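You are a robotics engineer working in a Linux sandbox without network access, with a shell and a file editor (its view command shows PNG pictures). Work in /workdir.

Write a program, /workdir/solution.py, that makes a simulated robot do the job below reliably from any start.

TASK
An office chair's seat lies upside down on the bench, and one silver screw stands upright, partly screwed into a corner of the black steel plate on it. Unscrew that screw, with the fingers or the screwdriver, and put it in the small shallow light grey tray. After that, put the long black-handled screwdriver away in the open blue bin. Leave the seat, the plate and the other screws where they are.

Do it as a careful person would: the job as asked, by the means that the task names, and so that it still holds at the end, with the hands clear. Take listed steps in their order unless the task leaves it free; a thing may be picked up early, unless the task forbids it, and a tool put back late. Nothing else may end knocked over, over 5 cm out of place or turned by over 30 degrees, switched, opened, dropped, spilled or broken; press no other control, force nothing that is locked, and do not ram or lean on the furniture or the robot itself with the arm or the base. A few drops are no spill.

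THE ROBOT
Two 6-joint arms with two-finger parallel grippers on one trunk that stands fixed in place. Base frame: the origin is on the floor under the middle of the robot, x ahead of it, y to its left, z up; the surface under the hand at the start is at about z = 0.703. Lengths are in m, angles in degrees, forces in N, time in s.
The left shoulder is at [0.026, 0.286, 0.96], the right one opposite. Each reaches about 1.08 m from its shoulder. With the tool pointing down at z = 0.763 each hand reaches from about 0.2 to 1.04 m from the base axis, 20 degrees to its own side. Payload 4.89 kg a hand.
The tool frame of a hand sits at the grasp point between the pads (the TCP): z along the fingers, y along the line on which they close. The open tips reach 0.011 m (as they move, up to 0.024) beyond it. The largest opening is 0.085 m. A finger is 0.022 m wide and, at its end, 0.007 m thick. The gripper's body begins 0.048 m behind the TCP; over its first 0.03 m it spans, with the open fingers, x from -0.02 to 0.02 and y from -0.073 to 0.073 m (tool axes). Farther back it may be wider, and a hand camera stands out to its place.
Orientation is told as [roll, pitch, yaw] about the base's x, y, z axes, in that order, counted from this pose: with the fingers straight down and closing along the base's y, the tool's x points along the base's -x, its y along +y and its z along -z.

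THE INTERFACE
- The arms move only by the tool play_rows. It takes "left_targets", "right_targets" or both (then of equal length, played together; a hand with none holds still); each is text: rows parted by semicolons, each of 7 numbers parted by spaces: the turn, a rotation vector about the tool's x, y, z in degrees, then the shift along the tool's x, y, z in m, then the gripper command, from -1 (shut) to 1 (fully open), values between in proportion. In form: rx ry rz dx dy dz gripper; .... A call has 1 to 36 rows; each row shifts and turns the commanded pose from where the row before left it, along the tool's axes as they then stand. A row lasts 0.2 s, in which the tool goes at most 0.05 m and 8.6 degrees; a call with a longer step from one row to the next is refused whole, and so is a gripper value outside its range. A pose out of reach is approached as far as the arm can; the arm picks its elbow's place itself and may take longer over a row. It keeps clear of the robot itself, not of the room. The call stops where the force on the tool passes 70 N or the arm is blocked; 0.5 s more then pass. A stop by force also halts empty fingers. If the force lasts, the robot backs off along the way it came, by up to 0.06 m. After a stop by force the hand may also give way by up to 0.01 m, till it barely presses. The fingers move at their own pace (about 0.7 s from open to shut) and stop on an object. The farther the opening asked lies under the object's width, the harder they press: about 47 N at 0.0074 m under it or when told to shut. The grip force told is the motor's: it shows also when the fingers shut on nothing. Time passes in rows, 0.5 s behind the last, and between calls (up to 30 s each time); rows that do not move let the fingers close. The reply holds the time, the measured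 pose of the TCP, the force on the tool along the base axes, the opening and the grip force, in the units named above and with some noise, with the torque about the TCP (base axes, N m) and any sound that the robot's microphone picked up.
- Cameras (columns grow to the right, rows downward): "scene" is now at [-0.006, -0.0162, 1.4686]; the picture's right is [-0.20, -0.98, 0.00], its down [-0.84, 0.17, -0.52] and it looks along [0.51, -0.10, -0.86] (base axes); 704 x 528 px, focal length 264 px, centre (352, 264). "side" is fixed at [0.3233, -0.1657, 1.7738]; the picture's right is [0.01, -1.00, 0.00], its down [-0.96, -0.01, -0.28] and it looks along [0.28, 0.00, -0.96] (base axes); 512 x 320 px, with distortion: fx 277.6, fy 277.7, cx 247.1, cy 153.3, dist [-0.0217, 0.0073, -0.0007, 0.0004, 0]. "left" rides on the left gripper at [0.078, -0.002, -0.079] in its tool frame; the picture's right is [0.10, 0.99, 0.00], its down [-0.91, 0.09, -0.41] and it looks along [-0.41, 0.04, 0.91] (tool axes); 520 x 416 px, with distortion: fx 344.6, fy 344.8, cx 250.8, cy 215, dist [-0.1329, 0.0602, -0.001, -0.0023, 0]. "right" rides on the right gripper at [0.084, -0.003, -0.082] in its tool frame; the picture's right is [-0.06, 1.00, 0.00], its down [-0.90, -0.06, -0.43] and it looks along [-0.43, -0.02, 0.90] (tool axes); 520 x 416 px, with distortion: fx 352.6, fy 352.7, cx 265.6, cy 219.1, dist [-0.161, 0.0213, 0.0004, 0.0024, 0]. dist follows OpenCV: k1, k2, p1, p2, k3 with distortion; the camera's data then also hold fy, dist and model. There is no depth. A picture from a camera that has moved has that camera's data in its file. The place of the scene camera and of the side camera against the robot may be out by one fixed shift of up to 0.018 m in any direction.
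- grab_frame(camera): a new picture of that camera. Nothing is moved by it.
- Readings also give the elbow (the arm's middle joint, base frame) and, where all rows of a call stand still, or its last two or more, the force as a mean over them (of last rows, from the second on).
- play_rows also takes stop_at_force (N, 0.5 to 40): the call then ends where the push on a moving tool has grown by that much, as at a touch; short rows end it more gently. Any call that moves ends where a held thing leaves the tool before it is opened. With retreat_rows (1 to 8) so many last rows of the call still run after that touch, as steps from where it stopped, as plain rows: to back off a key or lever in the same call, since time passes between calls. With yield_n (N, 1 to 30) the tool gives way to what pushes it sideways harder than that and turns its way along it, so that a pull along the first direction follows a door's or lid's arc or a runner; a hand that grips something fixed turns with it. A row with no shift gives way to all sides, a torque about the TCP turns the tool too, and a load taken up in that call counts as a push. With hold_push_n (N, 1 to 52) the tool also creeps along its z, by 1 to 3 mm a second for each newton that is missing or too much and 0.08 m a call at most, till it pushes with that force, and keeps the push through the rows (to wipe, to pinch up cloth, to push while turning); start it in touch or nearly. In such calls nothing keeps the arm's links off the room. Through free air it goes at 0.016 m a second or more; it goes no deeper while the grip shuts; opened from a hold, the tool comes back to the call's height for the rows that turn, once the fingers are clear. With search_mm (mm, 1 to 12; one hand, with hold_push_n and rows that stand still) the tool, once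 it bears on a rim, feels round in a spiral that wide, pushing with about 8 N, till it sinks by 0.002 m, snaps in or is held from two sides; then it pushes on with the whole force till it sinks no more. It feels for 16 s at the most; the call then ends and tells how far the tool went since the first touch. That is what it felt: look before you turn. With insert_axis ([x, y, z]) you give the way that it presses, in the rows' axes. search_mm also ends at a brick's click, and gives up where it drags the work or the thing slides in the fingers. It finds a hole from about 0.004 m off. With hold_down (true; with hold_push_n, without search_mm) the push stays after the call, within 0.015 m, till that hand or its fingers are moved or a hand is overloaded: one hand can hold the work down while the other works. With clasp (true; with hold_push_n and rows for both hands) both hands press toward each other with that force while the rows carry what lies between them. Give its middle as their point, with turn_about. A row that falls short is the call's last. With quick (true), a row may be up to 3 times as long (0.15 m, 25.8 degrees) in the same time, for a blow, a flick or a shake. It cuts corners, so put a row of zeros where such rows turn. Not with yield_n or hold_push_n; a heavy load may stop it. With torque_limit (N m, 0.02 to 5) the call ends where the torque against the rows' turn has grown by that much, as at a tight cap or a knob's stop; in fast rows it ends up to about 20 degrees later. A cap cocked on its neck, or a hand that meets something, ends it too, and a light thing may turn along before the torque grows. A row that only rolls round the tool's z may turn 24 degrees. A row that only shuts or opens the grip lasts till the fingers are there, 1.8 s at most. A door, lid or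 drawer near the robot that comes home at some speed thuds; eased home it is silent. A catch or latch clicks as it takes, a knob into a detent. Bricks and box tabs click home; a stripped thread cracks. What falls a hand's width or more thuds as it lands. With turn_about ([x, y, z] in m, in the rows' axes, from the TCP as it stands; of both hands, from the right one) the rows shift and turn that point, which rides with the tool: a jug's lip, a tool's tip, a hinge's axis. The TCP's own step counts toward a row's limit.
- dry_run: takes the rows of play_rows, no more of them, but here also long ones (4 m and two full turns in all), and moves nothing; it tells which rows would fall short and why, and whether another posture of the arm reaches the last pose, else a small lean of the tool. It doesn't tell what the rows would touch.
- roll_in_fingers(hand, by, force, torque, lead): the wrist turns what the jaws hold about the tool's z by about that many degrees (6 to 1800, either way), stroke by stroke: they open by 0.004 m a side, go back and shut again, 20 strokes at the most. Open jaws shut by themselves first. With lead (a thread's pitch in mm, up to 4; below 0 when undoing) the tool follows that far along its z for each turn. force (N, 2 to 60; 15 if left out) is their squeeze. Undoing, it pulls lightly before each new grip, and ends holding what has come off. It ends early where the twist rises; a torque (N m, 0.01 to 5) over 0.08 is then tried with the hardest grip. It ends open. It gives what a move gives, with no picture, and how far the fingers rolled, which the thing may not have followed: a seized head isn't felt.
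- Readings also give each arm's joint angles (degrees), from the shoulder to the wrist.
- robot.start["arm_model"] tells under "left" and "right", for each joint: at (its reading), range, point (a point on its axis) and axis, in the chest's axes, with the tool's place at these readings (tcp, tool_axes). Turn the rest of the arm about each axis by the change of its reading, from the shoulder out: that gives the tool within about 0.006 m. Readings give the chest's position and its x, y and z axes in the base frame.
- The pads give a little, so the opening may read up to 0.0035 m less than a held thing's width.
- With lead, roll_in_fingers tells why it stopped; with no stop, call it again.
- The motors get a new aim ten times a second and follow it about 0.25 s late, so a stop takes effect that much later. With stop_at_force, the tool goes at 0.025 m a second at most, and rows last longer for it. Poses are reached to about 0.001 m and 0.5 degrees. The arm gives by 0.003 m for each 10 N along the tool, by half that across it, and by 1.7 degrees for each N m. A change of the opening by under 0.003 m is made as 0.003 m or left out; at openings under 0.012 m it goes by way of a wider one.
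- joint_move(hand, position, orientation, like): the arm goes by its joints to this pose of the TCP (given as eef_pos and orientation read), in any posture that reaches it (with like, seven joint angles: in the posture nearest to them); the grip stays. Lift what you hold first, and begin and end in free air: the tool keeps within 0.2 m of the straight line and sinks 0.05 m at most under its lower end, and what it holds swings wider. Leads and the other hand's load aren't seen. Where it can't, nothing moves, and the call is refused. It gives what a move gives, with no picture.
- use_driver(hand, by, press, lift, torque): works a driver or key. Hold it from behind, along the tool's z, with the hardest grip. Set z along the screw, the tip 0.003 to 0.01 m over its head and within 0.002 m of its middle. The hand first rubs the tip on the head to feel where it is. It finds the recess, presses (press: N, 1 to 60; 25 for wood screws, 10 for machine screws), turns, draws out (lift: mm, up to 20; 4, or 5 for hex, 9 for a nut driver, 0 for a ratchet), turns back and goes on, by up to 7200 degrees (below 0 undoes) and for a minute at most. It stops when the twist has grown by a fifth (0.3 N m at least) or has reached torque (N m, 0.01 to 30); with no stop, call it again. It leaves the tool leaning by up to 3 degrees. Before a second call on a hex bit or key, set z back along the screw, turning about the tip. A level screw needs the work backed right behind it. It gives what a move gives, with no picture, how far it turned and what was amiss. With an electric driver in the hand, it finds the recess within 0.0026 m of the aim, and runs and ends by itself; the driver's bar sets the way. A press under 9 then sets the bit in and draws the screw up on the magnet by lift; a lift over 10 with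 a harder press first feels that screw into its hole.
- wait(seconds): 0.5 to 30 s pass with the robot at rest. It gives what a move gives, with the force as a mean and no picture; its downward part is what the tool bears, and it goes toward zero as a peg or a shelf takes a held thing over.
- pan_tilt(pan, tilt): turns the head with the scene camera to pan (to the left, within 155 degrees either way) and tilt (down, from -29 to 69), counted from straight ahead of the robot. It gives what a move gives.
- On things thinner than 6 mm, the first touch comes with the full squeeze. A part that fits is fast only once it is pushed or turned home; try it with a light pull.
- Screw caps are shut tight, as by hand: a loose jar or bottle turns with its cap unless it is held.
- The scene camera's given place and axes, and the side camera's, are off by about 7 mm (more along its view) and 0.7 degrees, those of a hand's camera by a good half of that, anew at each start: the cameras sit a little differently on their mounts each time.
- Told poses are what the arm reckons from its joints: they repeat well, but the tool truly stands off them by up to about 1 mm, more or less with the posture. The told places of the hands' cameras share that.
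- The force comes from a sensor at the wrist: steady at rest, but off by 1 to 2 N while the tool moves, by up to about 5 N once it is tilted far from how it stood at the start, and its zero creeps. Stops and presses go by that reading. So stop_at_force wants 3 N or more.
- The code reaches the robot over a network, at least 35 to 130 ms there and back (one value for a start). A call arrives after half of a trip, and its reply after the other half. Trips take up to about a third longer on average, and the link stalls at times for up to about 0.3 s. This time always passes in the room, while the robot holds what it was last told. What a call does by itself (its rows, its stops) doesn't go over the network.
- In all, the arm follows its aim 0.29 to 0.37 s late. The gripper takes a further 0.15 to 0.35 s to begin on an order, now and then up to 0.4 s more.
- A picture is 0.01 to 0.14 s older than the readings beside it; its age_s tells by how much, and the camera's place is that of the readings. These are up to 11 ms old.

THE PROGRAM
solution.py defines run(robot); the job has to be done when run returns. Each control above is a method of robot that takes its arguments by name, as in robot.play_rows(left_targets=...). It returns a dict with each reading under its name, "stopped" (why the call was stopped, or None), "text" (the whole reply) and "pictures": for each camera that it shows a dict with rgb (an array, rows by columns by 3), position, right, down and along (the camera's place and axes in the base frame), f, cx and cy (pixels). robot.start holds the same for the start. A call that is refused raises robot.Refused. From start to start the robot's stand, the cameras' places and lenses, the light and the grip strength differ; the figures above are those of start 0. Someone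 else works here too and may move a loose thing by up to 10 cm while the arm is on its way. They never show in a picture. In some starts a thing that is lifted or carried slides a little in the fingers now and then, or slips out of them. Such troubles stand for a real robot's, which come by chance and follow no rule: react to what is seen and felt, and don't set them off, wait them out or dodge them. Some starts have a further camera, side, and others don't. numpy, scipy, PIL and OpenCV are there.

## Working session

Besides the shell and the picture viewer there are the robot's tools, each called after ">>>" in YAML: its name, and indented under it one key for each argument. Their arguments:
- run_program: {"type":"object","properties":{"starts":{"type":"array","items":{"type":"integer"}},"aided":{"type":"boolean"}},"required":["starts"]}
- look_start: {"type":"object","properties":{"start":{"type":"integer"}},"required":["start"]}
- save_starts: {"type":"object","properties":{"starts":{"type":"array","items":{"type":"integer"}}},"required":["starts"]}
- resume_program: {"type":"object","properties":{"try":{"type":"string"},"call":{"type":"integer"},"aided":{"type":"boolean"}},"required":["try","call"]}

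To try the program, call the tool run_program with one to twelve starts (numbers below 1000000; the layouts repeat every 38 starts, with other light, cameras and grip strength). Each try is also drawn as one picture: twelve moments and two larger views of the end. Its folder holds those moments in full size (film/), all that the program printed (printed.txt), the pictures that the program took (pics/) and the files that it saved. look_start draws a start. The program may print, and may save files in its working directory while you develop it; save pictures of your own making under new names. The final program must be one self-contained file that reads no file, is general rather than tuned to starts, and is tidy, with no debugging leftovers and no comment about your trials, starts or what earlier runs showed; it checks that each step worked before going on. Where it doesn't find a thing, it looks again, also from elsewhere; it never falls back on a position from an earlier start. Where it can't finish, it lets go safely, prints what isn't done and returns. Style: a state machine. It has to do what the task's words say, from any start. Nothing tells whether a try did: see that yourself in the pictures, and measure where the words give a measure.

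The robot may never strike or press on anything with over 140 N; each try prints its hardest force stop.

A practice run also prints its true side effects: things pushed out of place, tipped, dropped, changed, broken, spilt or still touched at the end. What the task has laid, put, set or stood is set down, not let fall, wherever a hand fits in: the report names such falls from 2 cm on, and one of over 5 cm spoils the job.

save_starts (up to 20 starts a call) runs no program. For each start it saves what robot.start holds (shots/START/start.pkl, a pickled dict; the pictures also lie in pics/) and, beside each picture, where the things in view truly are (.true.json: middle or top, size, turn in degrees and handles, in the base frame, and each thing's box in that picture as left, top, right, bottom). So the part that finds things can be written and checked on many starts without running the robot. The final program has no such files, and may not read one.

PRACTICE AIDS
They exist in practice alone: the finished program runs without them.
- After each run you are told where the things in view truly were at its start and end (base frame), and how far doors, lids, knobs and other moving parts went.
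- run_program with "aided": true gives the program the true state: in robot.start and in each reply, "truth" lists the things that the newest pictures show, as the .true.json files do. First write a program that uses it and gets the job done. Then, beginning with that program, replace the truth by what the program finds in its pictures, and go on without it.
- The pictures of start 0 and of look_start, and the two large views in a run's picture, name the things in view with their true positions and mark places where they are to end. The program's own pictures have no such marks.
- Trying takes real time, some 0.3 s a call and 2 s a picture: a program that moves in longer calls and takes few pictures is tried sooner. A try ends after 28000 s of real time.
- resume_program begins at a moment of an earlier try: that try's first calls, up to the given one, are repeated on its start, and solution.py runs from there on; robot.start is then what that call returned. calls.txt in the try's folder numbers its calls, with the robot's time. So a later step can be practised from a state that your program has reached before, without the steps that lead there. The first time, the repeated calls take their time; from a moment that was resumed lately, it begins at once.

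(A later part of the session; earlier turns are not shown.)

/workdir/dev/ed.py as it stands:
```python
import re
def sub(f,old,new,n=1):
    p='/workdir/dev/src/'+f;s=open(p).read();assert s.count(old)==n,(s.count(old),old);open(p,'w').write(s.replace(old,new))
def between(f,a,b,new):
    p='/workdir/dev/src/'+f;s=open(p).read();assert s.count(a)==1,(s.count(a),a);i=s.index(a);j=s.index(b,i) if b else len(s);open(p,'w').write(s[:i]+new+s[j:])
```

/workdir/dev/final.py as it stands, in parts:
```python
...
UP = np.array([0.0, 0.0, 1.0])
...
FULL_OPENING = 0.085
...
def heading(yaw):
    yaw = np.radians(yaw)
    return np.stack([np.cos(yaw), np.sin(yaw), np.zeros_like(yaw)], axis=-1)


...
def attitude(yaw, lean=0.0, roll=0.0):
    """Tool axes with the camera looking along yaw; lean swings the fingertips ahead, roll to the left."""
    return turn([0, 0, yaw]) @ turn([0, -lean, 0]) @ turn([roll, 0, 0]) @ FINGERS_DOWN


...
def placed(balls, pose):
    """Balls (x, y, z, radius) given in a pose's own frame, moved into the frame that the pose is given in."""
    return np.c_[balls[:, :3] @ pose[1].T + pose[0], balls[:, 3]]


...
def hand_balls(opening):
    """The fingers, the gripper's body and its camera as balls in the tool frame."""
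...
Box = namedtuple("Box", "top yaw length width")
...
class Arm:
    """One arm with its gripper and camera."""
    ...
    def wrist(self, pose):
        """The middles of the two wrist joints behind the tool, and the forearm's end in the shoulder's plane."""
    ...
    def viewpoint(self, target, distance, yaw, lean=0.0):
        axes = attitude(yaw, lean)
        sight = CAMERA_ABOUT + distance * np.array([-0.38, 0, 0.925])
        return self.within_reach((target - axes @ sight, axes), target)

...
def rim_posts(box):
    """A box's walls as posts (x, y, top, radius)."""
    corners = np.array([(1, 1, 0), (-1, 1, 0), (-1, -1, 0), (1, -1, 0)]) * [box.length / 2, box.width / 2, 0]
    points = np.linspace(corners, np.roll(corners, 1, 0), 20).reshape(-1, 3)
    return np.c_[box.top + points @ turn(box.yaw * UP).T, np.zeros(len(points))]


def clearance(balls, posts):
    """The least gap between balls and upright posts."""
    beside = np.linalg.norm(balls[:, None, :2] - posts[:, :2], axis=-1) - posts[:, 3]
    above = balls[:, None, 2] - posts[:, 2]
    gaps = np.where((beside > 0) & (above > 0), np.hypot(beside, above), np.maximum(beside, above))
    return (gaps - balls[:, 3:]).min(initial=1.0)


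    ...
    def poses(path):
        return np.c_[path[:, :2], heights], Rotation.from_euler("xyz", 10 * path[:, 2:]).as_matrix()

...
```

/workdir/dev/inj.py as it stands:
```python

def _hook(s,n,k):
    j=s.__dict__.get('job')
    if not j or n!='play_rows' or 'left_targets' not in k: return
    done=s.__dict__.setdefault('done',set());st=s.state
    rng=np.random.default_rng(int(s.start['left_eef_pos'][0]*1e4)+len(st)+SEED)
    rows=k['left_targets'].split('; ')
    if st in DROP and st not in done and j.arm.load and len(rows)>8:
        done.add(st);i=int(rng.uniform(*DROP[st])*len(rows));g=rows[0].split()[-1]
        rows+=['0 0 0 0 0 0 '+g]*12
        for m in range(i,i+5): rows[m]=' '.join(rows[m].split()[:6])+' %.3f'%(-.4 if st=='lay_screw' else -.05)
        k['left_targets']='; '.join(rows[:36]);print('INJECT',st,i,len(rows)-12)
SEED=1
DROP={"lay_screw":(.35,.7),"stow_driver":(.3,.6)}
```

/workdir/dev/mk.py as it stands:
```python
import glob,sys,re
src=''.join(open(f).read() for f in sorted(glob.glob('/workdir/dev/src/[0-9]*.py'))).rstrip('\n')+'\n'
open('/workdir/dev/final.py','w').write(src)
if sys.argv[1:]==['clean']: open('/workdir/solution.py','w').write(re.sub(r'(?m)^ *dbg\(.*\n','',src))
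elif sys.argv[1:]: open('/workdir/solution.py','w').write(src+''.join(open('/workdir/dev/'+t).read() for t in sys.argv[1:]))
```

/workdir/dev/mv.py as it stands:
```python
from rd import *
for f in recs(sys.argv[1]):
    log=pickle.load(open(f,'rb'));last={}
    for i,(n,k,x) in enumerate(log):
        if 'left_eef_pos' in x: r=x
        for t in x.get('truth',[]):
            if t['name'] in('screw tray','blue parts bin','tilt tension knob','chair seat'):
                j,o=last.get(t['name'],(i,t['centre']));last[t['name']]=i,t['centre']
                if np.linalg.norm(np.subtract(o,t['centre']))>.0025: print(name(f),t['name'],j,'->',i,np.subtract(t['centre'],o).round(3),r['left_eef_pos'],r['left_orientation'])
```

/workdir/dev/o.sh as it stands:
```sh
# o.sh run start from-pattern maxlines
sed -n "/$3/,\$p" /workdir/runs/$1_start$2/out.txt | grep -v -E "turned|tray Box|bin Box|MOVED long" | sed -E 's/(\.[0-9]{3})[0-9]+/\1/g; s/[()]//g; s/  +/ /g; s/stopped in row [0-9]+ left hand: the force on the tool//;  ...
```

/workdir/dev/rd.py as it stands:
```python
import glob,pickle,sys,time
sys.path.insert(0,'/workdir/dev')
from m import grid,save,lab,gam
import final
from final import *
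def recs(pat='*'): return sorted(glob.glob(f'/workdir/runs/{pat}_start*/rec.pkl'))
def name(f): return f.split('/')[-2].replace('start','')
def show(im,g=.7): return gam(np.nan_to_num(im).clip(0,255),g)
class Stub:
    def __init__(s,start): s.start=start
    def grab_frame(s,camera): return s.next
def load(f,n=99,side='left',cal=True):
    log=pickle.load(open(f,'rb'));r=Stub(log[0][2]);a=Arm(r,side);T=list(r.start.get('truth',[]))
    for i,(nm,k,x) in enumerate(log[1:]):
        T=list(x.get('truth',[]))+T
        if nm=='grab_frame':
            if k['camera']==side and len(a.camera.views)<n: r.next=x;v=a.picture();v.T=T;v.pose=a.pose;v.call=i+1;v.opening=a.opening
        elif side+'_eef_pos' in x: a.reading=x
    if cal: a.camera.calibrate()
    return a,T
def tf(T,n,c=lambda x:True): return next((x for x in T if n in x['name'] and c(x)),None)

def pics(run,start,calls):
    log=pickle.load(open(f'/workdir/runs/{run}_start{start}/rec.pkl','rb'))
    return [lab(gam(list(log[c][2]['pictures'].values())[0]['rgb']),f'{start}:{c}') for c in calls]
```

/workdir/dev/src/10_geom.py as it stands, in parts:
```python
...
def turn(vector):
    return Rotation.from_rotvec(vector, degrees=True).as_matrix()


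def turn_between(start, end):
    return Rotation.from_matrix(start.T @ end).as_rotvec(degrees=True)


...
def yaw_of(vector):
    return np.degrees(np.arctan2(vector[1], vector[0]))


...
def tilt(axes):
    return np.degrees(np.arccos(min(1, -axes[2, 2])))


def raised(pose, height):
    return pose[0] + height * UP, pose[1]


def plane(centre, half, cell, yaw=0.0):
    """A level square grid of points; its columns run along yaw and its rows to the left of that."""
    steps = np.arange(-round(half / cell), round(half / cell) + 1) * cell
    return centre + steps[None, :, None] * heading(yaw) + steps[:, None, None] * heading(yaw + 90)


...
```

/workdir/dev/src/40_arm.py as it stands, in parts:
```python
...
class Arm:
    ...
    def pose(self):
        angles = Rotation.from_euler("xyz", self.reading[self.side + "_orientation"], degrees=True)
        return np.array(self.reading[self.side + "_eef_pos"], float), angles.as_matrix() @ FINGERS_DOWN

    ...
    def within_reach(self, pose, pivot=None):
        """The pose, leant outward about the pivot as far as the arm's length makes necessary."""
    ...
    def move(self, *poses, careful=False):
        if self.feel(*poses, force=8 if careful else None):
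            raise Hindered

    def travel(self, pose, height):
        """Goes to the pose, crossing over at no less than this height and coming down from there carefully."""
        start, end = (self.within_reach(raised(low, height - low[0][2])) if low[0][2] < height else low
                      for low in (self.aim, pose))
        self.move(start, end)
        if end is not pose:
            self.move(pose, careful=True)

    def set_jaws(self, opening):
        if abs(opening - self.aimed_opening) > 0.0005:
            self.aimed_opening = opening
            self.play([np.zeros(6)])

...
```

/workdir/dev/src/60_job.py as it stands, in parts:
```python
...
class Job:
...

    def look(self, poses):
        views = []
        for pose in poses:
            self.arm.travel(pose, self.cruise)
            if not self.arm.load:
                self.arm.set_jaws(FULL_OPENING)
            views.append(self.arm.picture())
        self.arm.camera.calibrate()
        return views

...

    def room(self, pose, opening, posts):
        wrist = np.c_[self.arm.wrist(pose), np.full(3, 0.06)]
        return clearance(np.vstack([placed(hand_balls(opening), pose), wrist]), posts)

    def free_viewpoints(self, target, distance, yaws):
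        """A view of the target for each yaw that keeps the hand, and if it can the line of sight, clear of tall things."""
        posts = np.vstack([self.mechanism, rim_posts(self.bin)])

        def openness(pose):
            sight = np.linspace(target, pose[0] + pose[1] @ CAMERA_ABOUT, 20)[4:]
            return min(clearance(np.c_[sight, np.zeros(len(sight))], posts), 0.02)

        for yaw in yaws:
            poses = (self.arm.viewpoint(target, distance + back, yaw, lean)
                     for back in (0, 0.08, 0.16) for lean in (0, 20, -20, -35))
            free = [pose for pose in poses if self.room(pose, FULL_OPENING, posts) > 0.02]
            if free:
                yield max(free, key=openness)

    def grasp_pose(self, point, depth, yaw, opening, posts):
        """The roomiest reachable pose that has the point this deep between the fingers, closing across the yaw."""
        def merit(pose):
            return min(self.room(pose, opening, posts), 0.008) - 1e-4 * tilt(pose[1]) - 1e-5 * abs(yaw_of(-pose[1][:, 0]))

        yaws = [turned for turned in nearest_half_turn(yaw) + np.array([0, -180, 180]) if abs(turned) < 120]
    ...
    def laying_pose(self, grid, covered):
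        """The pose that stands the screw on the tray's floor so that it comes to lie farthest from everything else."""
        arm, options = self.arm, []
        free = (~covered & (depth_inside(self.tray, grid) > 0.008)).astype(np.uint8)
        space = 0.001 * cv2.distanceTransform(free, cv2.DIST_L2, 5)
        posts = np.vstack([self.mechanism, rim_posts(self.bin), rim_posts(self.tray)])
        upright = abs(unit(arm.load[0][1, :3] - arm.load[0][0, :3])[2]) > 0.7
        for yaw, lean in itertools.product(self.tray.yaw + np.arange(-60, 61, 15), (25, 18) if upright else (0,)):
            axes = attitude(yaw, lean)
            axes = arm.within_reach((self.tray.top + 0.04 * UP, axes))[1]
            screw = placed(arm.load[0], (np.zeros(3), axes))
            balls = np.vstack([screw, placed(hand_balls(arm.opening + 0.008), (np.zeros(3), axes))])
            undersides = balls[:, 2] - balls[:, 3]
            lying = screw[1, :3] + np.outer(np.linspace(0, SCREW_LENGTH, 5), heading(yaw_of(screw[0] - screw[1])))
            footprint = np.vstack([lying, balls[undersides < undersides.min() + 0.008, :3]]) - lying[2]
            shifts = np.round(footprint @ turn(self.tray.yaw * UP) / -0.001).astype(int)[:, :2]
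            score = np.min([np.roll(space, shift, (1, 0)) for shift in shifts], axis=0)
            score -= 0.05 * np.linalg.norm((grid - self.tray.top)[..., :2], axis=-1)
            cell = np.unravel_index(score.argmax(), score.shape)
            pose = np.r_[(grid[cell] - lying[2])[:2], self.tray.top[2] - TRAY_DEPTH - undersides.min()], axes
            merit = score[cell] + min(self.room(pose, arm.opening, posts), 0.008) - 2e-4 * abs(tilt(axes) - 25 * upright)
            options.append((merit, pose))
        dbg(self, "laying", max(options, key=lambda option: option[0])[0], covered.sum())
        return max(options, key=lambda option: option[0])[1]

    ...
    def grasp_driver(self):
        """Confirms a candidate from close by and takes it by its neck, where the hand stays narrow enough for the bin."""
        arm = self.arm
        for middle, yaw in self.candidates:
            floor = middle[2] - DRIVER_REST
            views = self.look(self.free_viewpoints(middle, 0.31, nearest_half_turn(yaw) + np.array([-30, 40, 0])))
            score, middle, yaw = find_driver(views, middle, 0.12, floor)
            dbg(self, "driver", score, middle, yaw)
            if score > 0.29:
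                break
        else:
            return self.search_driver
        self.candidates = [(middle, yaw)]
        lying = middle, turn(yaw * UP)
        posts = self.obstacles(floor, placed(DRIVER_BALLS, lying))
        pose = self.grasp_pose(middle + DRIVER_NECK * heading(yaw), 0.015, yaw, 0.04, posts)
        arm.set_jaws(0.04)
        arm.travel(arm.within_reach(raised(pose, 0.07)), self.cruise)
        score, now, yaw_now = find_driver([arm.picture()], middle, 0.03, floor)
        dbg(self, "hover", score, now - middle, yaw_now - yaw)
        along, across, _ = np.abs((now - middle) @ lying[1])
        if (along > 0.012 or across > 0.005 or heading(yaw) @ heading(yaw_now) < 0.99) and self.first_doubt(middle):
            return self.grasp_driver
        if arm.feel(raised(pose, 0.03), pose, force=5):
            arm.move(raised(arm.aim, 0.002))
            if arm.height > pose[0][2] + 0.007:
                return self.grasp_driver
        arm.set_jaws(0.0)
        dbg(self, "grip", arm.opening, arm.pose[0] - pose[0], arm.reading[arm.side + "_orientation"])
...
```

```bash
cd /workdir && dev/o.sh 016 168 'INJECT stow' 70 200; dev/o.sh 016 176 'INJECT stow' 50 200; cd dev; python mv.py 016
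```

```text
INJECT stow_driver 6 17
HEARD ['heard: thud, thud'] 218.2
[115] SLIPPED
[115] check_driver
[122] in bin 0.000
[122] measure_bin
[128] search_driver
[144] search [0.270, [1.029, 0.340, 0.790], 34.5, 0.218, [ 0.747, -0.043, 0.716], -71.0, 0.218, [ 0.747, -0.043, 0.716], -71.0, 0.210, [0.456, 0.027, 0.716], 29.5]
[144] grasp_driver
[148] driver 0.226 [1.060 0.222 0.790] -153.000
[157] driver 0.244 [ 0.753 -0.032 0.716] 108.500
[166] driver 0.240 [ 0.752 -0.032 0.716] 108.500
[173] driver 0.208 [ 0.566 -0.087 0.716] 25.500
[173] search_driver
[189] search [0.235, [0.975 , 0.291, 0.790], 60.5, 0.224, [ 0.745, -0.044, 0.716], -69.0, 0.224, [ 0.745, -0.044, 0.716], -69.0, 0.195, [ 0.299, -0.223, 0.716], -79.0]
[189] grasp_driver
[195] driver 0.237 [1.017 0.176 0.790] -176.500
[204] driver 0.241 [ 0.749 -0.042 0.716] -76.000
[213] driver 0.236 [ 0.672 -0.067 0.716] -72.500
[222] driver 0.188 [ 0.394 -0.150 0.716] 116.000
[222] search_driver
[238] search [0.211, [1.034, 0.217, 0.790], -157.0, 0.207, [ 0.477, -0.130, 0.716], 12.5, 0.202, [ 0.750, -0.045 , 0.716], -73.5, 0.202, [ 0.750, -0.045, 0.716], -73.5]
[238] grasp_driver
[244] driver 0.328 [0.962 0.154 0.790] 29.500
[248] hover 0.436 [-0.001 0.007 0. ] -178.500
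[248] grasp_driver
[255] driver 0.296 [1.038 0.039 0.790] -69.500
[259] hover 0.180 [ 0.020 -0.029 0. ] 59.000
[259] grasp_driver
[266] driver 0.389 [1.013 0.033 0.790] -64.500
[270] hover 0.447 [ 0.026 -0.03 0. ] 62.000
[270] grasp_driver
[277] driver 0.426 [1.015 0.034 0.790] -64.000
[281] hover 0.258 [-0. -0.001 0. ] 0.500
[283] grip 0.000 [-0.021 0.003 0.142] [-7.7, 39.5, 158.2]
Not done: put the screwdriver in the bin

INJECT stow_driver 8 17
HEARD ['heard: thud'] 642.3
[327] SLIPPED
[327] check_driver
[334] in bin 0.000
[334] measure_bin
[340] search_driver
[356] search [0.340, [ 0.608, -0.047, 0.706], -91.0, 0.318, [ 0.605, -0.048 , 0.706], -96.5, 0.314, [ 0.605, -0.047, 0.706], -96.5, 0.246, [ 1.087, -0.078, 0.782 ], -72.0]
[356] grasp_driver
[365] driver 0.415 [ 0.597 -0.088 0.706] -101.500
[369] hover 0.312 [0.007 0.029 0. ] 6.500
[369] grasp_driver
MOVED blue parts bin [0.466, -0.119, 0.752] [0.429, -0.059, 0.752] 722.7 [0.454, -0.248, 1.006] 370
[377] driver 0.319 [ 0.611 -0.059 0.706] -87.500
[381] hover 0.358 [-0.002 0.011 0. ] -4.500
 stop 382   c 5
[383] grasp_driver
[393] driver 0.479 [ 0.610 -0.048 0.706] -89.500
[397] hover 0.473 [-0.001 -0.002 0. ] -2.000
[399] grip 0.019 [-0.000 0.000 -0.000] [-0.3, -15.0, -89.6]
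[400] stow_driver
[403] hover [-0.001 0.000 -0. ] -1.065 0.558
[403] measure_bin
MOVED blue parts bin [0.429, -0.059, 0.752] [0.42, -0.059, 0.752] 798.0 [0.488, -0.185, 1.016] 408
[409] bin moved Boxtop=[ 0.421, -0.060, 0.806 ], yaw=-15.255, length=0.215, width=0.156
[409] measure_bin
[415] stow_driver
[418] hover [-0.000 0.000 -0. ] -0.072 1.000
 stop 419   4
[420] first touch 0.002
[422] check_driver
[429] in bin 0.003
The job is done.

016_168 tilt tension knob 140 -> 145 [0.019 0.006 0.   ] [0.9813, 0.4207, 0.9766] [-24.3, 26.3, 60.7]
016_168 tilt tension knob 146 -> 147 [-0.037 -0.141  0.   ] [0.8532, 0.218, 1.0906] [-0.1, -20.3, 33.8]
016_168 tilt tension knob 191 -> 192 [0.026 0.014 0.   ] [0.9205, 0.1565, 1.0399] [-17.8, -10.0, 105.1]
016_168 tilt tension knob 245 -> 246 [0.005 0.005 0.   ] [0.9639, 0.1536, 0.9335] [0.6, -18.6, 32.6]
016_176 screw tray 279 -> 280 [0.001 0.007 0.   ] [0.7729, -0.1764, 0.7368] [-20.0, -0.1, 0.2]
016_176 blue parts bin 356 -> 370 [-0.037  0.06   0.   ] [0.4546, -0.2481, 1.0067] [0.0, -19.9, 48.6]
016_176 blue parts bin 372 -> 408 [-0.009  0.     0.   ] [0.4886, -0.1854, 1.0164] [0.1, 22.3, -37.3]
```

View /workdir/runs/016_start176/film.png

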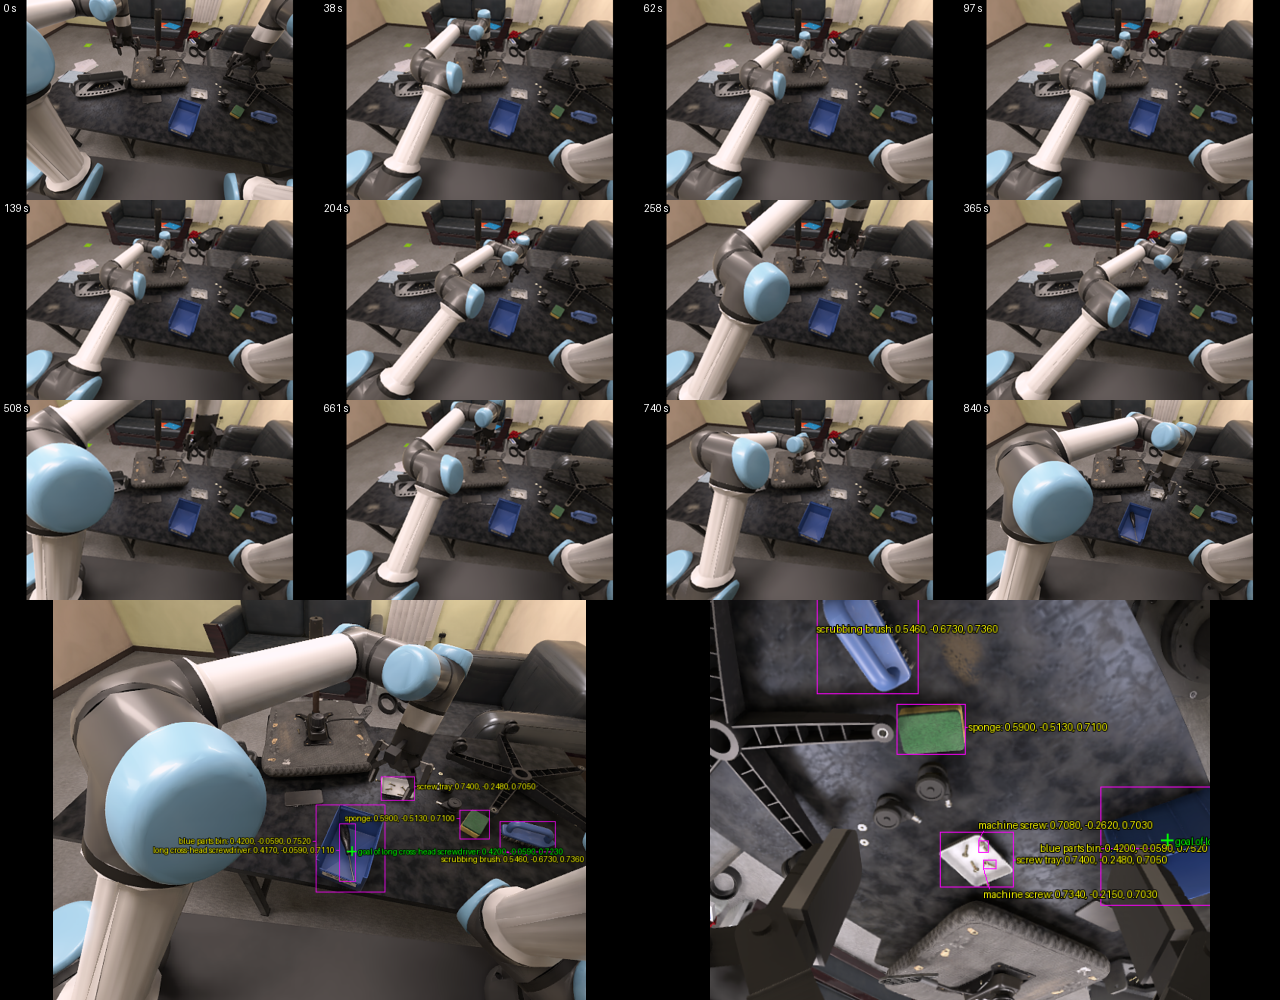

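```bash
cd /workdir/dev && cat > q.py <<'E'
from rd import *
log=pickle.load(open('/workdir/runs/016_start176/rec.pkl','rb'))
a=Arm(Stub(log[0][2]),'left')
b=Box(np.array([0.466,-0.119,0.815]),-17,0.235,0.15)
for i in range(354,410):
    n,k,x=log[i]
    if 'left_eef_pos' in x and n!='grab_frame':
        a.reading=x
        balls=np.vstack([placed(hand_balls(a.opening),a.pose),np.c_[a.wrist(a.pose),np.full(3,.06)]])
        print(i,n,x['left_eef_pos'],x['left_orientation'],x['left_ft_force'],k.get('stop_at_force'),round(clearance(balls,rim_posts(b)),3),[ (t['centre'],t.get('turn')) for t in x.get('truth',[]) if t['name']=='blue parts bin'])
    else: print(i,n,[ (t['centre'],t.get('turn')) for t in x.get('truth',[]) if t['name']=='blue parts bin'])
E
python q.py | head -34; grep "bin Box" /workdir/runs/016_start176/out.txt
```

```text
354 grab_frame []
355 play_rows [0.426, -0.1919, 1.0285] [0.1, -0.6, 68.2] [-0.1, 0.3, -0.7] None 0.201 [([0.466, -0.119, 0.752], None)]
356 grab_frame [([0.466, -0.119, 0.752], None)]
357 play_rows [0.6247, -0.0129, 0.9235] [0.1, 20.0, 58.3] [0.0, -0.9, -0.5] None 0.12 []
358 play_rows [0.6258, -0.0161, 0.9125] [0.1, 19.9, 58.8] [0.1, -0.4, -0.7] 8 0.111 []
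359 grab_frame []
360 play_rows [0.6315, -0.0757, 0.923] [-0.1, -0.2, 128.9] [0.2, 0.0, -0.6] None 0.096 []
361 play_rows [0.6317, -0.0768, 0.9136] [-0.1, -0.2, 128.9] [-0.2, 0.1, -0.3] 8 0.087 []
362 grab_frame []
363 play_rows [0.609, -0.0116, 0.9234] [0.0, 20.4, 89.1] [0.4, -0.4, -0.3] None 0.11 []
364 play_rows [0.6088, -0.0123, 0.9135] [0.0, 19.9, 89.1] [1.0, 0.1, -0.2] 8 0.1 []
365 grab_frame []
366 play_rows [0.6088, -0.0123, 0.9136] [0.0, 19.9, 89.1] [0.6, 0.1, -0.2] None 0.092 []
367 play_rows [0.6008, -0.0949, 0.9233] [20.0, 0.0, 78.4] [-0.5, -0.3, -1.1] None 0.08 []
368 play_rows [0.6019, -0.0946, 0.7908] [20.0, 0.1, 78.4] [-0.6, -0.7, -0.9] 8 0.002 []
369 grab_frame []
370 play_rows [0.4546, -0.2481, 1.0067] [0.0, -19.9, 48.6] [0.0, 0.2, -0.9] None 0.172 [([0.429, -0.059, 0.752], None)]
371 play_rows [0.4547, -0.248, 1.0067] [0.0, -19.9, 48.6] [0.2, 0.2, -0.7] None 0.181 [([0.429, -0.059, 0.752], None)]
372 grab_frame [([0.429, -0.059, 0.752], None)]
373 play_rows [0.6159, -0.1223, 0.9236] [0.2, 0.1, 118.4] [-0.2, -0.7, -0.5] None 0.097 []
374 play_rows [0.6158, -0.1211, 0.913] [0.2, 0.1, 118.3] [-0.2, -0.5, -0.7] 8 0.086 []
375 grab_frame []
376 play_rows [0.6212, 0.0308, 1.0545] [-0.2, 34.8, 78.6] [0.6, -0.9, -0.9] None 0.25 []
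377 grab_frame []
378 play_rows [0.6212, 0.0306, 1.0543] [-0.1, 34.7, 78.7] [0.5, -0.7, -0.9] None 0.239 []
379 play_rows [0.6184, -0.0582, 0.9231] [-30.1, -30.0, -87.6] [0.6, -1.3, -0.6] None 0.082 []
380 play_rows [0.6192, -0.0579, 0.7877] [-30.1, -30.0, -87.5] [0.4, -1.5, -0.7] 8 0.005 []
381 grab_frame []
382 play_rows [0.6194, -0.0578, 0.7273] [-29.6, -30.0, -87.8] [-0.6, -1.1, 0.3] 5 0.006 []
383 play_rows [0.6191, -0.0577, 0.7295] [-29.6, -30.0, -87.8] [0.4, -1.5, -1.0] None 0.006 []
384 play_rows [0.6295, -0.0265, 0.9239] [-0.1, 0.1, -117.4] [-0.5, -0.3, -0.8] None 0.102 []
385 play_rows [0.6296, -0.0252, 0.913] [-0.1, 0.1, -117.4] [-0.1, -0.4, -0.3] 8 0.094 []
386 play_rows [0.6296, -0.0253, 0.9131] [-0.1, 0.1, -117.4] [-0.2, -0.5, -0.2] None 0.106 []
387 grab_frame []
[313 609s] bin Box(top=([ 0.4674, -0.1195,  0.8106]), yaw=(-17.709515979577567), length=(0.2178790793707516), width=(0.1522816437124068)) 1.0000
[340 658s] bin Box(top=([ 0.4656, -0.1195,  0.8106]), yaw=(-17.459431579661494), length=(0.21762609384475198), width=(0.152269966197486)) 1.0000
[415 805s] bin Box(top=([ 0.4199, -0.0592,  0.8106]), yaw=(-15.765665829509286), length=(0.2181277677846508), width=(0.15224081730516692)) 1.0000
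```

```bash
cd /workdir/dev && cp -r src src_bak3 && cat > e.py <<'E'
from ed import *
sub('10_geom.py','''def plane(centre''','''def partway(start, end, share):
    return start[0] + share * (end[0] - start[0]), start[1] @ turn(share * turn_between(start[1], end[1]))


def plane(centre''')
between('40_arm.py','    def travel(self, pose, height):','    def set_jaws','''    def room(self, pose, opening, posts):
        """The least gap between the posts and the hand or wrist at this pose."""
        wrist = np.c_[self.wrist(pose), np.full(3, 0.06)]
        return clearance(np.vstack([placed(hand_balls(opening), pose), wrist]), posts)

    def travel(self, pose, height, posts):
        """Goes up to this height, across on the robot's side of the posts, and carefully down to the pose."""
        start, end = (self.within_reach(raised(low, height - low[0][2])) if low[0][2] < height else low
                      for low in (self.aim, pose))

        def way(farthest):
            return [start, *((np.minimum(position, [farthest, 2, 2]), axes) for position, axes in (start, end)), end]

        def freedom(poses):
            passed = (partway(*leg, share) for leg in zip(poses, poses[1:]) for share in np.linspace(0, 1, 9))
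            return round(min(0.02, *(self.room(point, self.opening, posts) for point in passed)), 3)

        self.move(*max([[start, end], way(0.85), way(0.75), way(0.65)], key=freedom))
        if end is not pose:
            self.move(pose, careful=True)

''')
between('60_job.py','    def room(self, pose, opening, posts):','    def free_viewpoints','')
sub('60_job.py','if self.room(pose, FULL_OPENING, posts)','if self.arm.room(pose, FULL_OPENING, posts)')
sub('60_job.py','''            return min(self.room(pose, opening, posts), 0.008) - 1e-4 * tilt(pose[1]) - 1e-5 * abs(yaw_of(-pose[1][:, 0]))
''','''            awkwardness = 1e-4 * tilt(pose[1]) + 1e-5 * abs(yaw_of(-pose[1][:, 0]))
            return min(self.arm.room(pose, opening, posts), 0.008) - awkwardness
''')
sub('60_job.py','min(self.room(pose, arm.opening, posts)','min(arm.room(pose, arm.opening, posts)')
sub('60_job.py','self.arm.travel(pose, self.cruise)','self.travel(pose)')
sub('60_job.py','''    def look(self, poses):''','''    def travel(self, pose, extra_height=0.0):
        self.arm.travel(pose, self.cruise + extra_height, self.mechanism)

    def look(self, poses):''')
E
python e.py; grep -n "travel(" src/60_job.py
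```

```text
56:    def travel(self, pose, extra_height=0.0):
57:        self.arm.travel(pose, self.cruise + extra_height, self.mechanism)
62:            self.travel(pose)
141:        arm.travel((np.array([0.42, 0.58 * arm.mirror, 1.12]), attitude(-45 * arm.mirror, 10)), self.cruise)
148:                arm.travel(raised(self.refuge, 0.04), self.cruise)
187:        arm.travel(arm.viewpoint(head, 0.36, diagonal - 20, 10), self.cruise)
281:        arm.travel(raised(pose, 0.025), pose[0][2] + 0.1)
330:        arm.travel(raised(pose, 0.02), self.cruise)
389:        arm.travel(arm.within_reach(raised(pose, 0.07)), self.cruise)
417:        arm.travel(arm.within_reach(raised(path[0], 0.06)), self.cruise + 0.03)
```

```bash
cd /workdir/dev && cat > e.py <<'E'
from ed import *
f='60_job.py'
sub(f,'''        arm.travel((np.array([0.42, 0.58 * arm.mirror, 1.12]), attitude(-45 * arm.mirror, 10)), self.cruise)
''','''        aside = np.array([0.42, 0.58 * arm.mirror, 1.12]), attitude(-45 * arm.mirror, 10)
        arm.travel(aside, self.cruise, self.mechanism)
''')
sub(f,'arm.travel(raised(self.refuge, 0.04), self.cruise)','self.travel(raised(self.refuge, 0.04))')
sub(f,'arm.travel(arm.viewpoint(head, 0.36, diagonal - 20, 10), self.cruise)','self.travel(arm.viewpoint(head, 0.36, diagonal - 20, 10))')
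sub(f,'arm.travel(raised(pose, 0.025), pose[0][2] + 0.1)','self.travel(raised(pose, 0.025), pose[0][2] + 0.1)')
sub(f,'arm.travel(raised(pose, 0.02), self.cruise)','self.travel(raised(pose, 0.02))')
sub(f,'arm.travel(arm.within_reach(raised(pose, 0.07)), self.cruise)','self.travel(arm.within_reach(raised(pose, 0.07)))')
sub(f,'arm.travel(arm.within_reach(raised(path[0], 0.06)), self.cruise + 0.03)','self.travel(arm.within_reach(raised(path[0], 0.06)), self.cruise + 0.03)')
sub(f,'''    def travel(self, pose, extra_height=0.0):
        self.arm.travel(pose, self.cruise + extra_height, self.mechanism)
''','''    def travel(self, pose, height=None):
        self.arm.travel(pose, height or self.cruise, self.mechanism)
''')
sub(f,'''            if score > 0.29:
                break
        else:
            return self.search_driver
        self.candidates = [(middle, yaw)]
        lying = middle, turn(yaw * UP)
''','''            lying = middle, turn(yaw * UP)
            # What lies as far back as the gas column is a lever of the chair.
            if score > 0.33 and middle[0] < self.mechanism[:, 0].max() - 0.01:
                break
        else:
            return self.search_driver
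        self.candidates = [(middle, yaw)]
''')
E
python e.py; python mk.py; cat > q.py <<'E'
import glob,re,numpy as np
for f in sorted(glob.glob('/workdir/runs/01[0-3]_*/out.txt')):
    s=open(f).read()
    h=re.search(r'head \[(.*?)\] (\S+) (\S+)',s);d=re.search(r'\] driver (\S+) \[(.*?)\] (\S+)',s)
    if h and d:
        H=np.array(h[1].split(),float);D=np.array(d[2].split(),float);dg=float(h[3])
        print(f.split('/')[-2],(D-H).round(3),dg,d[3],round(.147*np.cos(np.radians(abs(dg)-25))-(D-H)[0],3))
E
python q.py | sort -k7 -n | awk '{print}' | head -60
```

```text
013_start180 [-0.014 -0.052 -0.01 ] 59.7812 -180.0000 0.135
010_start164 [ 0.012 -0.044 -0.006] 54.2382 -177.5000 0.116
010_start165 [ 0.016 -0.071 -0.008] 64.1686 -176.5000 0.098
011_start177 [ 0.01  -0.072 -0.008] 55.0187 -171.0000 0.117
011_start174 [ 0.008 -0.062 -0.007] 65.6004 -170.5000 0.104
013_start182 [ 0.014 -0.06  -0.008] 55.683 -162.5000 0.112
013_start178 [ 0.028 -0.07  -0.009] 64.9594 -161.0000 0.084
012_start124 [ 0.021 -0.064 -0.009] 62.3886 -155.5000 0.096
013_start181 [ 0.008 -0.077 -0.007] 56.2413 -23.0000 0.118
011_start176 [ 0.012 -0.079 -0.009] 56.2331 -16.5000 0.114
011_start173 [-0.    -0.056 -0.009] 68.0222 -31.0000 0.108
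011_start168 [-0.01  -0.058 -0.009] 67.4868 -158.0000 0.118
013_start186 [-0.002 -0.063 -0.009] 60.7804 -171.5000 0.121
011_start172 [-0.005 -0.07  -0.007] 62.4683 -175.0000 0.122
013_start185 [-0.011 -0.053 -0.007] 64.4284 -169.5000 0.124
011_start166 [-0.008 -0.06  -0.006] 58.9488 -167.0000 0.13
011_start167 [-0.006 -0.057 -0.006] 57.6019 -175.0000 0.13
012_start121 [-0.009 -0.066 -0.009] 59.0876 4.0000 0.131
011_start169 [-0.002 -0.08  -0.008] 53.1406 -36.0000 0.132
013_start183 [-0.011 -0.053 -0.007] 57.8739 -39.5000 0.135
013_start189 [-0.008 -0.042 -0.009] 54.4533 172.5000 0.136
011_start171 [-0.018 -0.072 -0.007] 55.7343 -4.5000 0.144
011_start170 [-0.022 -0.058 -0.007] 57.2936 172.0000 0.146
013_start179 [ 0.009 -0.045 -0.009] 61.3168 1.0000 0.109
013_start184 [ 0.006 -0.068 -0.008] 54.8372 15.0000 0.121
012_start175 [ 0.011 -0.079 -0.01 ] 55.4854 170.5000 0.116
012_start118 [ 0.023 -0.053 -0.01 ] 65.0768 1.5000 0.089
013_start188 [ 0.006 -0.075 -0.008] 58.4546 162.5000 0.117
013_start187 [ 0.01  -0.061 -0.009] 59.9381 169.5000 0.11
012_start120 [-0.008 -0.042 -0.01 ] 55.0 170.0000 0.136
011_start175 [ 0.01  -0.079 -0.009] 54.8915 171.0000 0.117
```

```bash
cd /workdir/dev && cat > e.py <<'E'
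from ed import *
sub('60_job.py','self.mechanism[:, 0].max() - 0.01:','self.mechanism[:, 0].max():')
E
python e.py; sed -i 's/^DROP=.*/DROP={"stow_driver":(.3,.6)}/' inj.py; python mk.py inj.py rec.py; python -m pyflakes final.py 2>&1 | head; python - <<'E'
import sys;sys.path.insert(0,'/workdir/dev')
from rd import *
log=pickle.load(open('/workdir/runs/016_start168/rec.pkl','rb'))
a=Arm(Stub(log[0][2]),'left')
head=np.array([0.895,0.1,0.8]);import re
s=open('/workdir/runs/016_start168/out.txt').read();h=re.search(r'head \[(.*?)\] (\S+) (\S+)',s);head=np.array(h[1].split(),float);diagonal=float(h[3])
parts = ((0.072, 0, 0.02, 0.055), (0.072, 0, 0.095, 0.03), (0.147, -25, 0.45, 0.03), (0.147, 25, 0.45, 0.03))
M=np.array([(*head + reach * heading(diagonal + yaw) + rise * UP, radius) for reach, yaw, rise, radius in parts]);print(M)
a.move=lambda *p,**k: print(len(p),[x[0].round(2) for x in p]) if len(p)>2 else None
prev=None
for i in range(100,260):
    n,k,x=log[i]
    if n=='play_rows':
        a.reading=x
        if prev:
            a.aim=prev;t=time.time();a.travel(a.pose,0,M)
            r=min(a.room(partway(prev,a.pose,s),a.opening,M) for s in np.linspace(0,1,20))
            if r<.02: print(i,round(r,3),round(a.room(a.pose,a.opening,M),3),time.time()-t)
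        prev=a.pose
E
```

```text
python3.13: No module named pyflakes
[[0.8767 0.2806 0.8205 0.055 ]
 [0.8767 0.2806 0.8955 0.03  ]
 [0.9576 0.3134 1.2505 0.03  ]
 [0.8428 0.361  1.2505 0.03  ]]
109 0.012 0.012 0.025231599807739258
110 0.012 0.012 0.02440953254699707
112 0.012 0.012 0.02586841583251953
113 0.012 0.012 0.02432394027709961
114 0.012 0.012 0.025250911712646484
115 0.012 0.382 0.02427387237548828
133 0.004 0.005 0.025542259216308594
135 -0.014 0.161 0.024847030639648438
4 [array([ 0.41, -0.13,  1.04]), array([ 0.41, -0.13,  1.04]), array([0.65, 0.42, 0.98]), array([0.98, 0.42, 0.98])]
145 -0.067 0.045 0.025758981704711914
4 [array([0.98, 0.42, 0.98]), array([0.65, 0.42, 0.98]), array([0.65, 0.22, 1.09]), array([0.85, 0.22, 1.09])]
147 -0.045 0.058 0.025524139404296875
4 [array([0.88, 0.24, 1.03]), array([0.85, 0.24, 1.03]), array([0.85, 0.13, 0.97]), array([0.95, 0.13, 0.97])]
241 0.015 0.048 0.024465322494506836
246 0.011 0.011 0.024921417236328125
247 0.009 0.009 0.024536609649658203
4 [array([0.96, 0.15, 0.87]), array([0.85, 0.15, 0.87]), array([0.85, 0.16, 0.97]), array([0.86, 0.16, 0.97])]
249 0.007 0.06 0.02993321418762207
4 [array([0.87, 0.1 , 0.97]), array([0.85, 0.1 , 0.97]), array([0.85, 0.04, 0.93]), array([1.04, 0.04, 0.93])]
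257 0.016 0.025 0.02513432502746582
```

>>> run_program:
  starts: [168,180,176,170]
  aided: true

```text
start 168: the program ran to its end; ended at 584 s after 283 calls; force stops 0; side effects: none; picture: runs/017_start168/film.png
truly, at the start (base frame, m): long cross-head screwdriver middle [0.841, 0.158, 0.791], turned -158.0 degrees; blue parts bin middle [0.451, -0.062, 0.769], turned -71.0 degrees; mobile phone middle [0.547, 0.3, 0.708], turned -144.0 degrees; tilt tension knob middle [0.876, 0.281, 0.862], turned to 0.0 degrees (shut 0.0, open 720.0); castor wheel middle [0.678, -0.318, 0.745], turned to -0.0 degrees (shut 0.0, open 360.0); machine screw middle [0.704, -0.137, 0.712], turned -14.0 degrees; machine screw middle [0.709, -0.084, 0.712], turned -132.0 degrees; chair castor middle [0.684, -0.298, 0.727], turned -24.0 degrees; machine screw middle [0.849, 0.215, 0.788], turned -68.0 degrees
truly, at the end (base frame, m): long cross-head screwdriver middle [0.453, -0.057, 0.72], turned -41.0 degrees; blue parts bin middle [0.451, -0.062, 0.769], turned -71.0 degrees; machine screw middle [0.704, -0.137, 0.712], turned -14.0 degrees; machine screw middle [0.709, -0.084, 0.712], turned -132.0 degrees; machine screw middle [0.726, -0.116, 0.712], turned -28.0 degrees; screw tray middle [0.728, -0.111, 0.714], turned -73.0 degrees; machine screw middle [0.742, -0.088, 0.712], turned 23.0 degrees; castor wheel middle [0.678, -0.318, 0.745], turned to -0.0 degrees (shut 0.0, open 360.0); machine screw middle [0.741, -0.138, 0.712], turned -12.0 degrees; chair castor middle [0.684, -0.298, 0.727], turned -24.0 degrees; scrubbing brush middle [0.596, -0.594, 0.745], turned -75.0 degrees; castor wheel middle [0.679, -0.32, 0.712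], turned to 0.1 degrees (shut 0.0, open 360.0)
truly, parts that move: tilt tension knob turns from 0 (shut) to 720 (open) degrees: 0 at the start, 0 to 0 on the way, 0 at the end; castor wheel turns from 0 (shut) to 360 (open) degrees: -0 at the start, -0 to -0 on the way, -0 at the end; gas lift outer tube slides from 0 (shut) to 100 (open) mm: -0 at the start, -0 to -0 on the way, -0 at the end; tilt housing turns from 0 (shut) to 10 (open) degrees: -0 at the start, -0 to -0 on the way, -0 at the end; seat height lever turns from 0 (shut) to 9 (open) degrees: -0 at the start, -0 to -0 on the way, -0 at the end; castor wheel turns from 0 (shut) to 360 (open) degrees: -0 at the start, -0 to -0 on the way, -0 at the end; castor wheel turns from 0 (shut) to 360 (open) degrees: -0 at the start, -0 to -0 on the way, -0 at the end; castor wheel turns from 0 (shut) to 360 (open) degrees: 0.1 at the start, 0.1 to 0.1 on the way, 0.1 at the end
The job is done.

start 180: the program ran to its end; ended at 800 s after 390 calls; force stops 0; side effects: driver was dropped, not set down; long cross-head screwdriver was let fall 17 cm into its place; picture: runs/017_start180/film.png
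truly, at the start (base frame, m): long cross-head screwdriver middle [0.855, 0.137, 0.792], turned -180.0 degrees; blue parts bin middle [0.437, -0.039, 0.764], turned -99.0 degrees; mobile phone middle [0.553, 0.232, 0.709], turned 3.0 degrees; tilt tension knob middle [0.899, 0.254, 0.863], turned to 0.0 degrees (shut 0.0, open 720.0); castor wheel middle [0.664, -0.332, 0.746], turned to -0.0 degrees (shut 0.0, open 360.0)
truly, at the end (base frame, m): long cross-head screwdriver middle [0.755, 0.057, 0.777], turned 33.0 degrees; blue parts bin middle [0.437, -0.039, 0.764], turned -99.0 degrees; castor wheel middle [0.664, -0.332, 0.746], turned to -0.0 degrees (shut 0.0, open 360.0); chair castor middle [0.671, -0.312, 0.728], turned -27.0 degrees; scrubbing brush middle [0.556, -0.608, 0.746], turned -77.0 degrees; castor wheel middle [0.664, -0.334, 0.713], turned to 0.1 degrees (shut 0.0, open 360.0); sponge middle [0.66, -0.432, 0.721]; machine screw middle [0.698, -0.166, 0.713], turned -11.0 degrees; castor wheel middle [0.645, -0.798, 0.808], turned to 0.0 degrees (shut 0.0, open 360.0)
truly, parts that move: tilt tension knob turns from 0 (shut) to 720 (open) degrees: 0 at the start, 0 to 0 on the way, 0 at the end; castor wheel turns from 0 (shut) to 360 (open) degrees: -0 at the start, -0 to -0 on the way, 0 at the end; gas lift outer tube slides from 0 (shut) to 100 (open) mm: -0 at the start, -0 to -0 on the way, -0 at the end; tilt housing turns from 0 (shut) to 10 (open) degrees: -0 at the start, -0 to -0 on the way, -0 at the end; seat height lever turns from 0 (shut) to 9 (open) degrees: -0 at the start, -0 to -0 on the way, -0 at the end; castor wheel turns from 0 (shut) to 360 (open) degrees: -0 at the start, -0 to -0 on the way, -0 at the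 end; castor wheel turns from 0 (shut) to 360 (open) degrees: -0 at the start, -0 to -0 on the way, -0 at the end; castor wheel turns from 0 (shut) to 360 (open) degrees: 0 at the start, 0 to 0 on the way, 0 at the end
Not done: put the screwdriver in the bin

start 176: the program ran to its end; ended at 374 s after 199 calls; force stops 0; side effects: none; picture: runs/017_start176/film.png
truly, at the start (base frame, m): long cross-head screwdriver middle [0.929, -0.033, 0.782], turned -16.0 degrees; blue parts bin middle [0.468, -0.119, 0.752], turned -108.0 degrees; mobile phone middle [0.649, 0.125, 0.698], turned -168.0 degrees; tilt tension knob middle [0.962, 0.105, 0.853], turned to 0.0 degrees (shut 0.0, open 720.0); gas lift outer tube middle [1.048, 0.122, 1.085], slid to -0.0 (shut 0.0, open 0.1)
truly, at the end (base frame, m): long cross-head screwdriver middle [0.47, -0.115, 0.711], turned -72.0 degrees; blue parts bin middle [0.461, -0.12, 0.752], turned -107.0 degrees; machine screw middle [0.708, -0.268, 0.703], turned -37.0 degrees; machine screw middle [0.727, -0.247, 0.703], turned -148.0 degrees; machine screw middle [0.733, -0.22, 0.703], turned -154.0 degrees; screw tray middle [0.74, -0.252, 0.705], turned -96.0 degrees; machine screw middle [0.742, -0.283, 0.703], turned -34.0 degrees; scrubbing brush middle [0.546, -0.673, 0.736], turned -105.0 degrees; machine screw middle [0.761, -0.237, 0.703], turned 1.0 degrees; castor wheel middle [0.657, -0.447, 0.736], turned to -0.0 degrees (shut 0.0, open 360.0); chair castor middle [0.666, -0.429, 0.718], turned -34.0 degrees; castor wheel middle [0.657, -0.449, 0.703], turned to 0.1 degrees (shut 0.0, open 360.0); sponge middle [0.59, -0.513, 0.71]
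truly, parts that move: tilt tension knob turns from 0 (shut) to 720 (open) degrees: 0 at the start, 0 to 0 on the way, 0 at the end; gas lift outer tube slides from 0 (shut) to 100 (open) mm: -0 at the start, -0 to -0 on the way, -0 at the end; tilt housing turns from 0 (shut) to 10 (open) degrees: -0 at the start, -0 to -0 on the way, -0 at the end; seat height lever turns from 0 (shut) to 9 (open) degrees: -0 at the start, -0 to -0 on the way, -0 at the end; castor wheel turns from 0 (shut) to 360 (open) degrees: -0 at the start, -0 to -0 on the way, -0 at the end; castor wheel turns from 0 (shut) to 360 (open) degrees: -0 at the start, -0 to -0 on the way, -0 at the end; castor wheel turns from 0 (shut) to 360 (open) degrees: 0.1 at the start, 0.1 to 0.1 on the way, 0.1 at the end; castor wheel turns from 0 (shut) to 360 (open) degrees: 0.1 at the start, 0.1 to 0.1 on the way, 0.1 at the end
The job is done.

start 170: the program ran to its end; ended at 839 s after 431 calls; force stops 0; side effects: none; picture: runs/017_start170/film.png
truly, at the start (base frame, m): long cross-head screwdriver middle [0.826, 0.121, 0.796], turned 172.0 degrees; blue parts bin middle [0.425, -0.011, 0.769], turned -100.0 degrees; mobile phone middle [0.545, 0.267, 0.713], turned 29.0 degrees; gas lift outer tube middle [0.967, 0.265, 1.099], slid to -0.0 (shut 0.0, open 0.1); tilt tension knob middle [0.882, 0.242, 0.867], turned to 0.0 degrees (shut 0.0, open 720.0); castor wheel middle [0.616, -0.33, 0.75], turned to -0.0 degrees (shut 0.0, open 360.0); machine screw middle [0.847, 0.179, 0.793], turned -75.0 degrees; chair castor middle [0.623, -0.311, 0.732], turned -31.0 degrees; machine screw middle [0.67, -0.159, 0.717], turned -13.0 degrees
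truly, at the end (base frame, m): long cross-head screwdriver middle [0.697, 0.096, 0.772], turned -57.0 degrees; blue parts bin middle [0.425, -0.011, 0.769], turned -100.0 degrees; scrubbing brush middle [0.516, -0.568, 0.75], turned -75.0 degrees; mobile phone middle [0.545, 0.267, 0.713], turned 29.0 degrees; castor wheel middle [0.571, -0.794, 0.811], turned to 0.0 degrees (shut 0.0, open 360.0); castor wheel middle [0.604, -0.794, 0.811], turned to 0.0 degrees (shut 0.0, open 360.0); chair castor middle [0.588, -0.791, 0.79], turned -90.0 degrees; sponge middle [0.524, -0.406, 0.724]
truly, parts that move: gas lift outer tube slides from 0 (shut) to 100 (open) mm: -0 at the start, -0 to -0 on the way, -0 at the end; tilt tension knob turns from 0 (shut) to 720 (open) degrees: 0 at the start, 0 to 0 on the way, 0 at the end; castor wheel turns from 0 (shut) to 360 (open) degrees: -0 at the start, -0 to -0 on the way, 0 at the end; castor wheel turns from 0 (shut) to 360 (open) degrees: 0 at the start, 0 to 0 on the way, 0 at the end; castor wheel turns from 0 (shut) to 360 (open) degrees: 0 at the start, 0 to 0 on the way, 0 at the end; tilt housing turns from 0 (shut) to 10 (open) degrees: -0 at the start, -0 to -0 on the way, -0 at the end; seat height lever turns from 0 (shut) to 9 (open) degrees: -0 at the start, -0 to -0 on the way, -0 at the end; castor wheel turns from 0 (shut) to 360 (open) degrees: -0 at the start, -0 to -0 on the way, -0 at the end
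Not done: put the screwdriver in the bin
```

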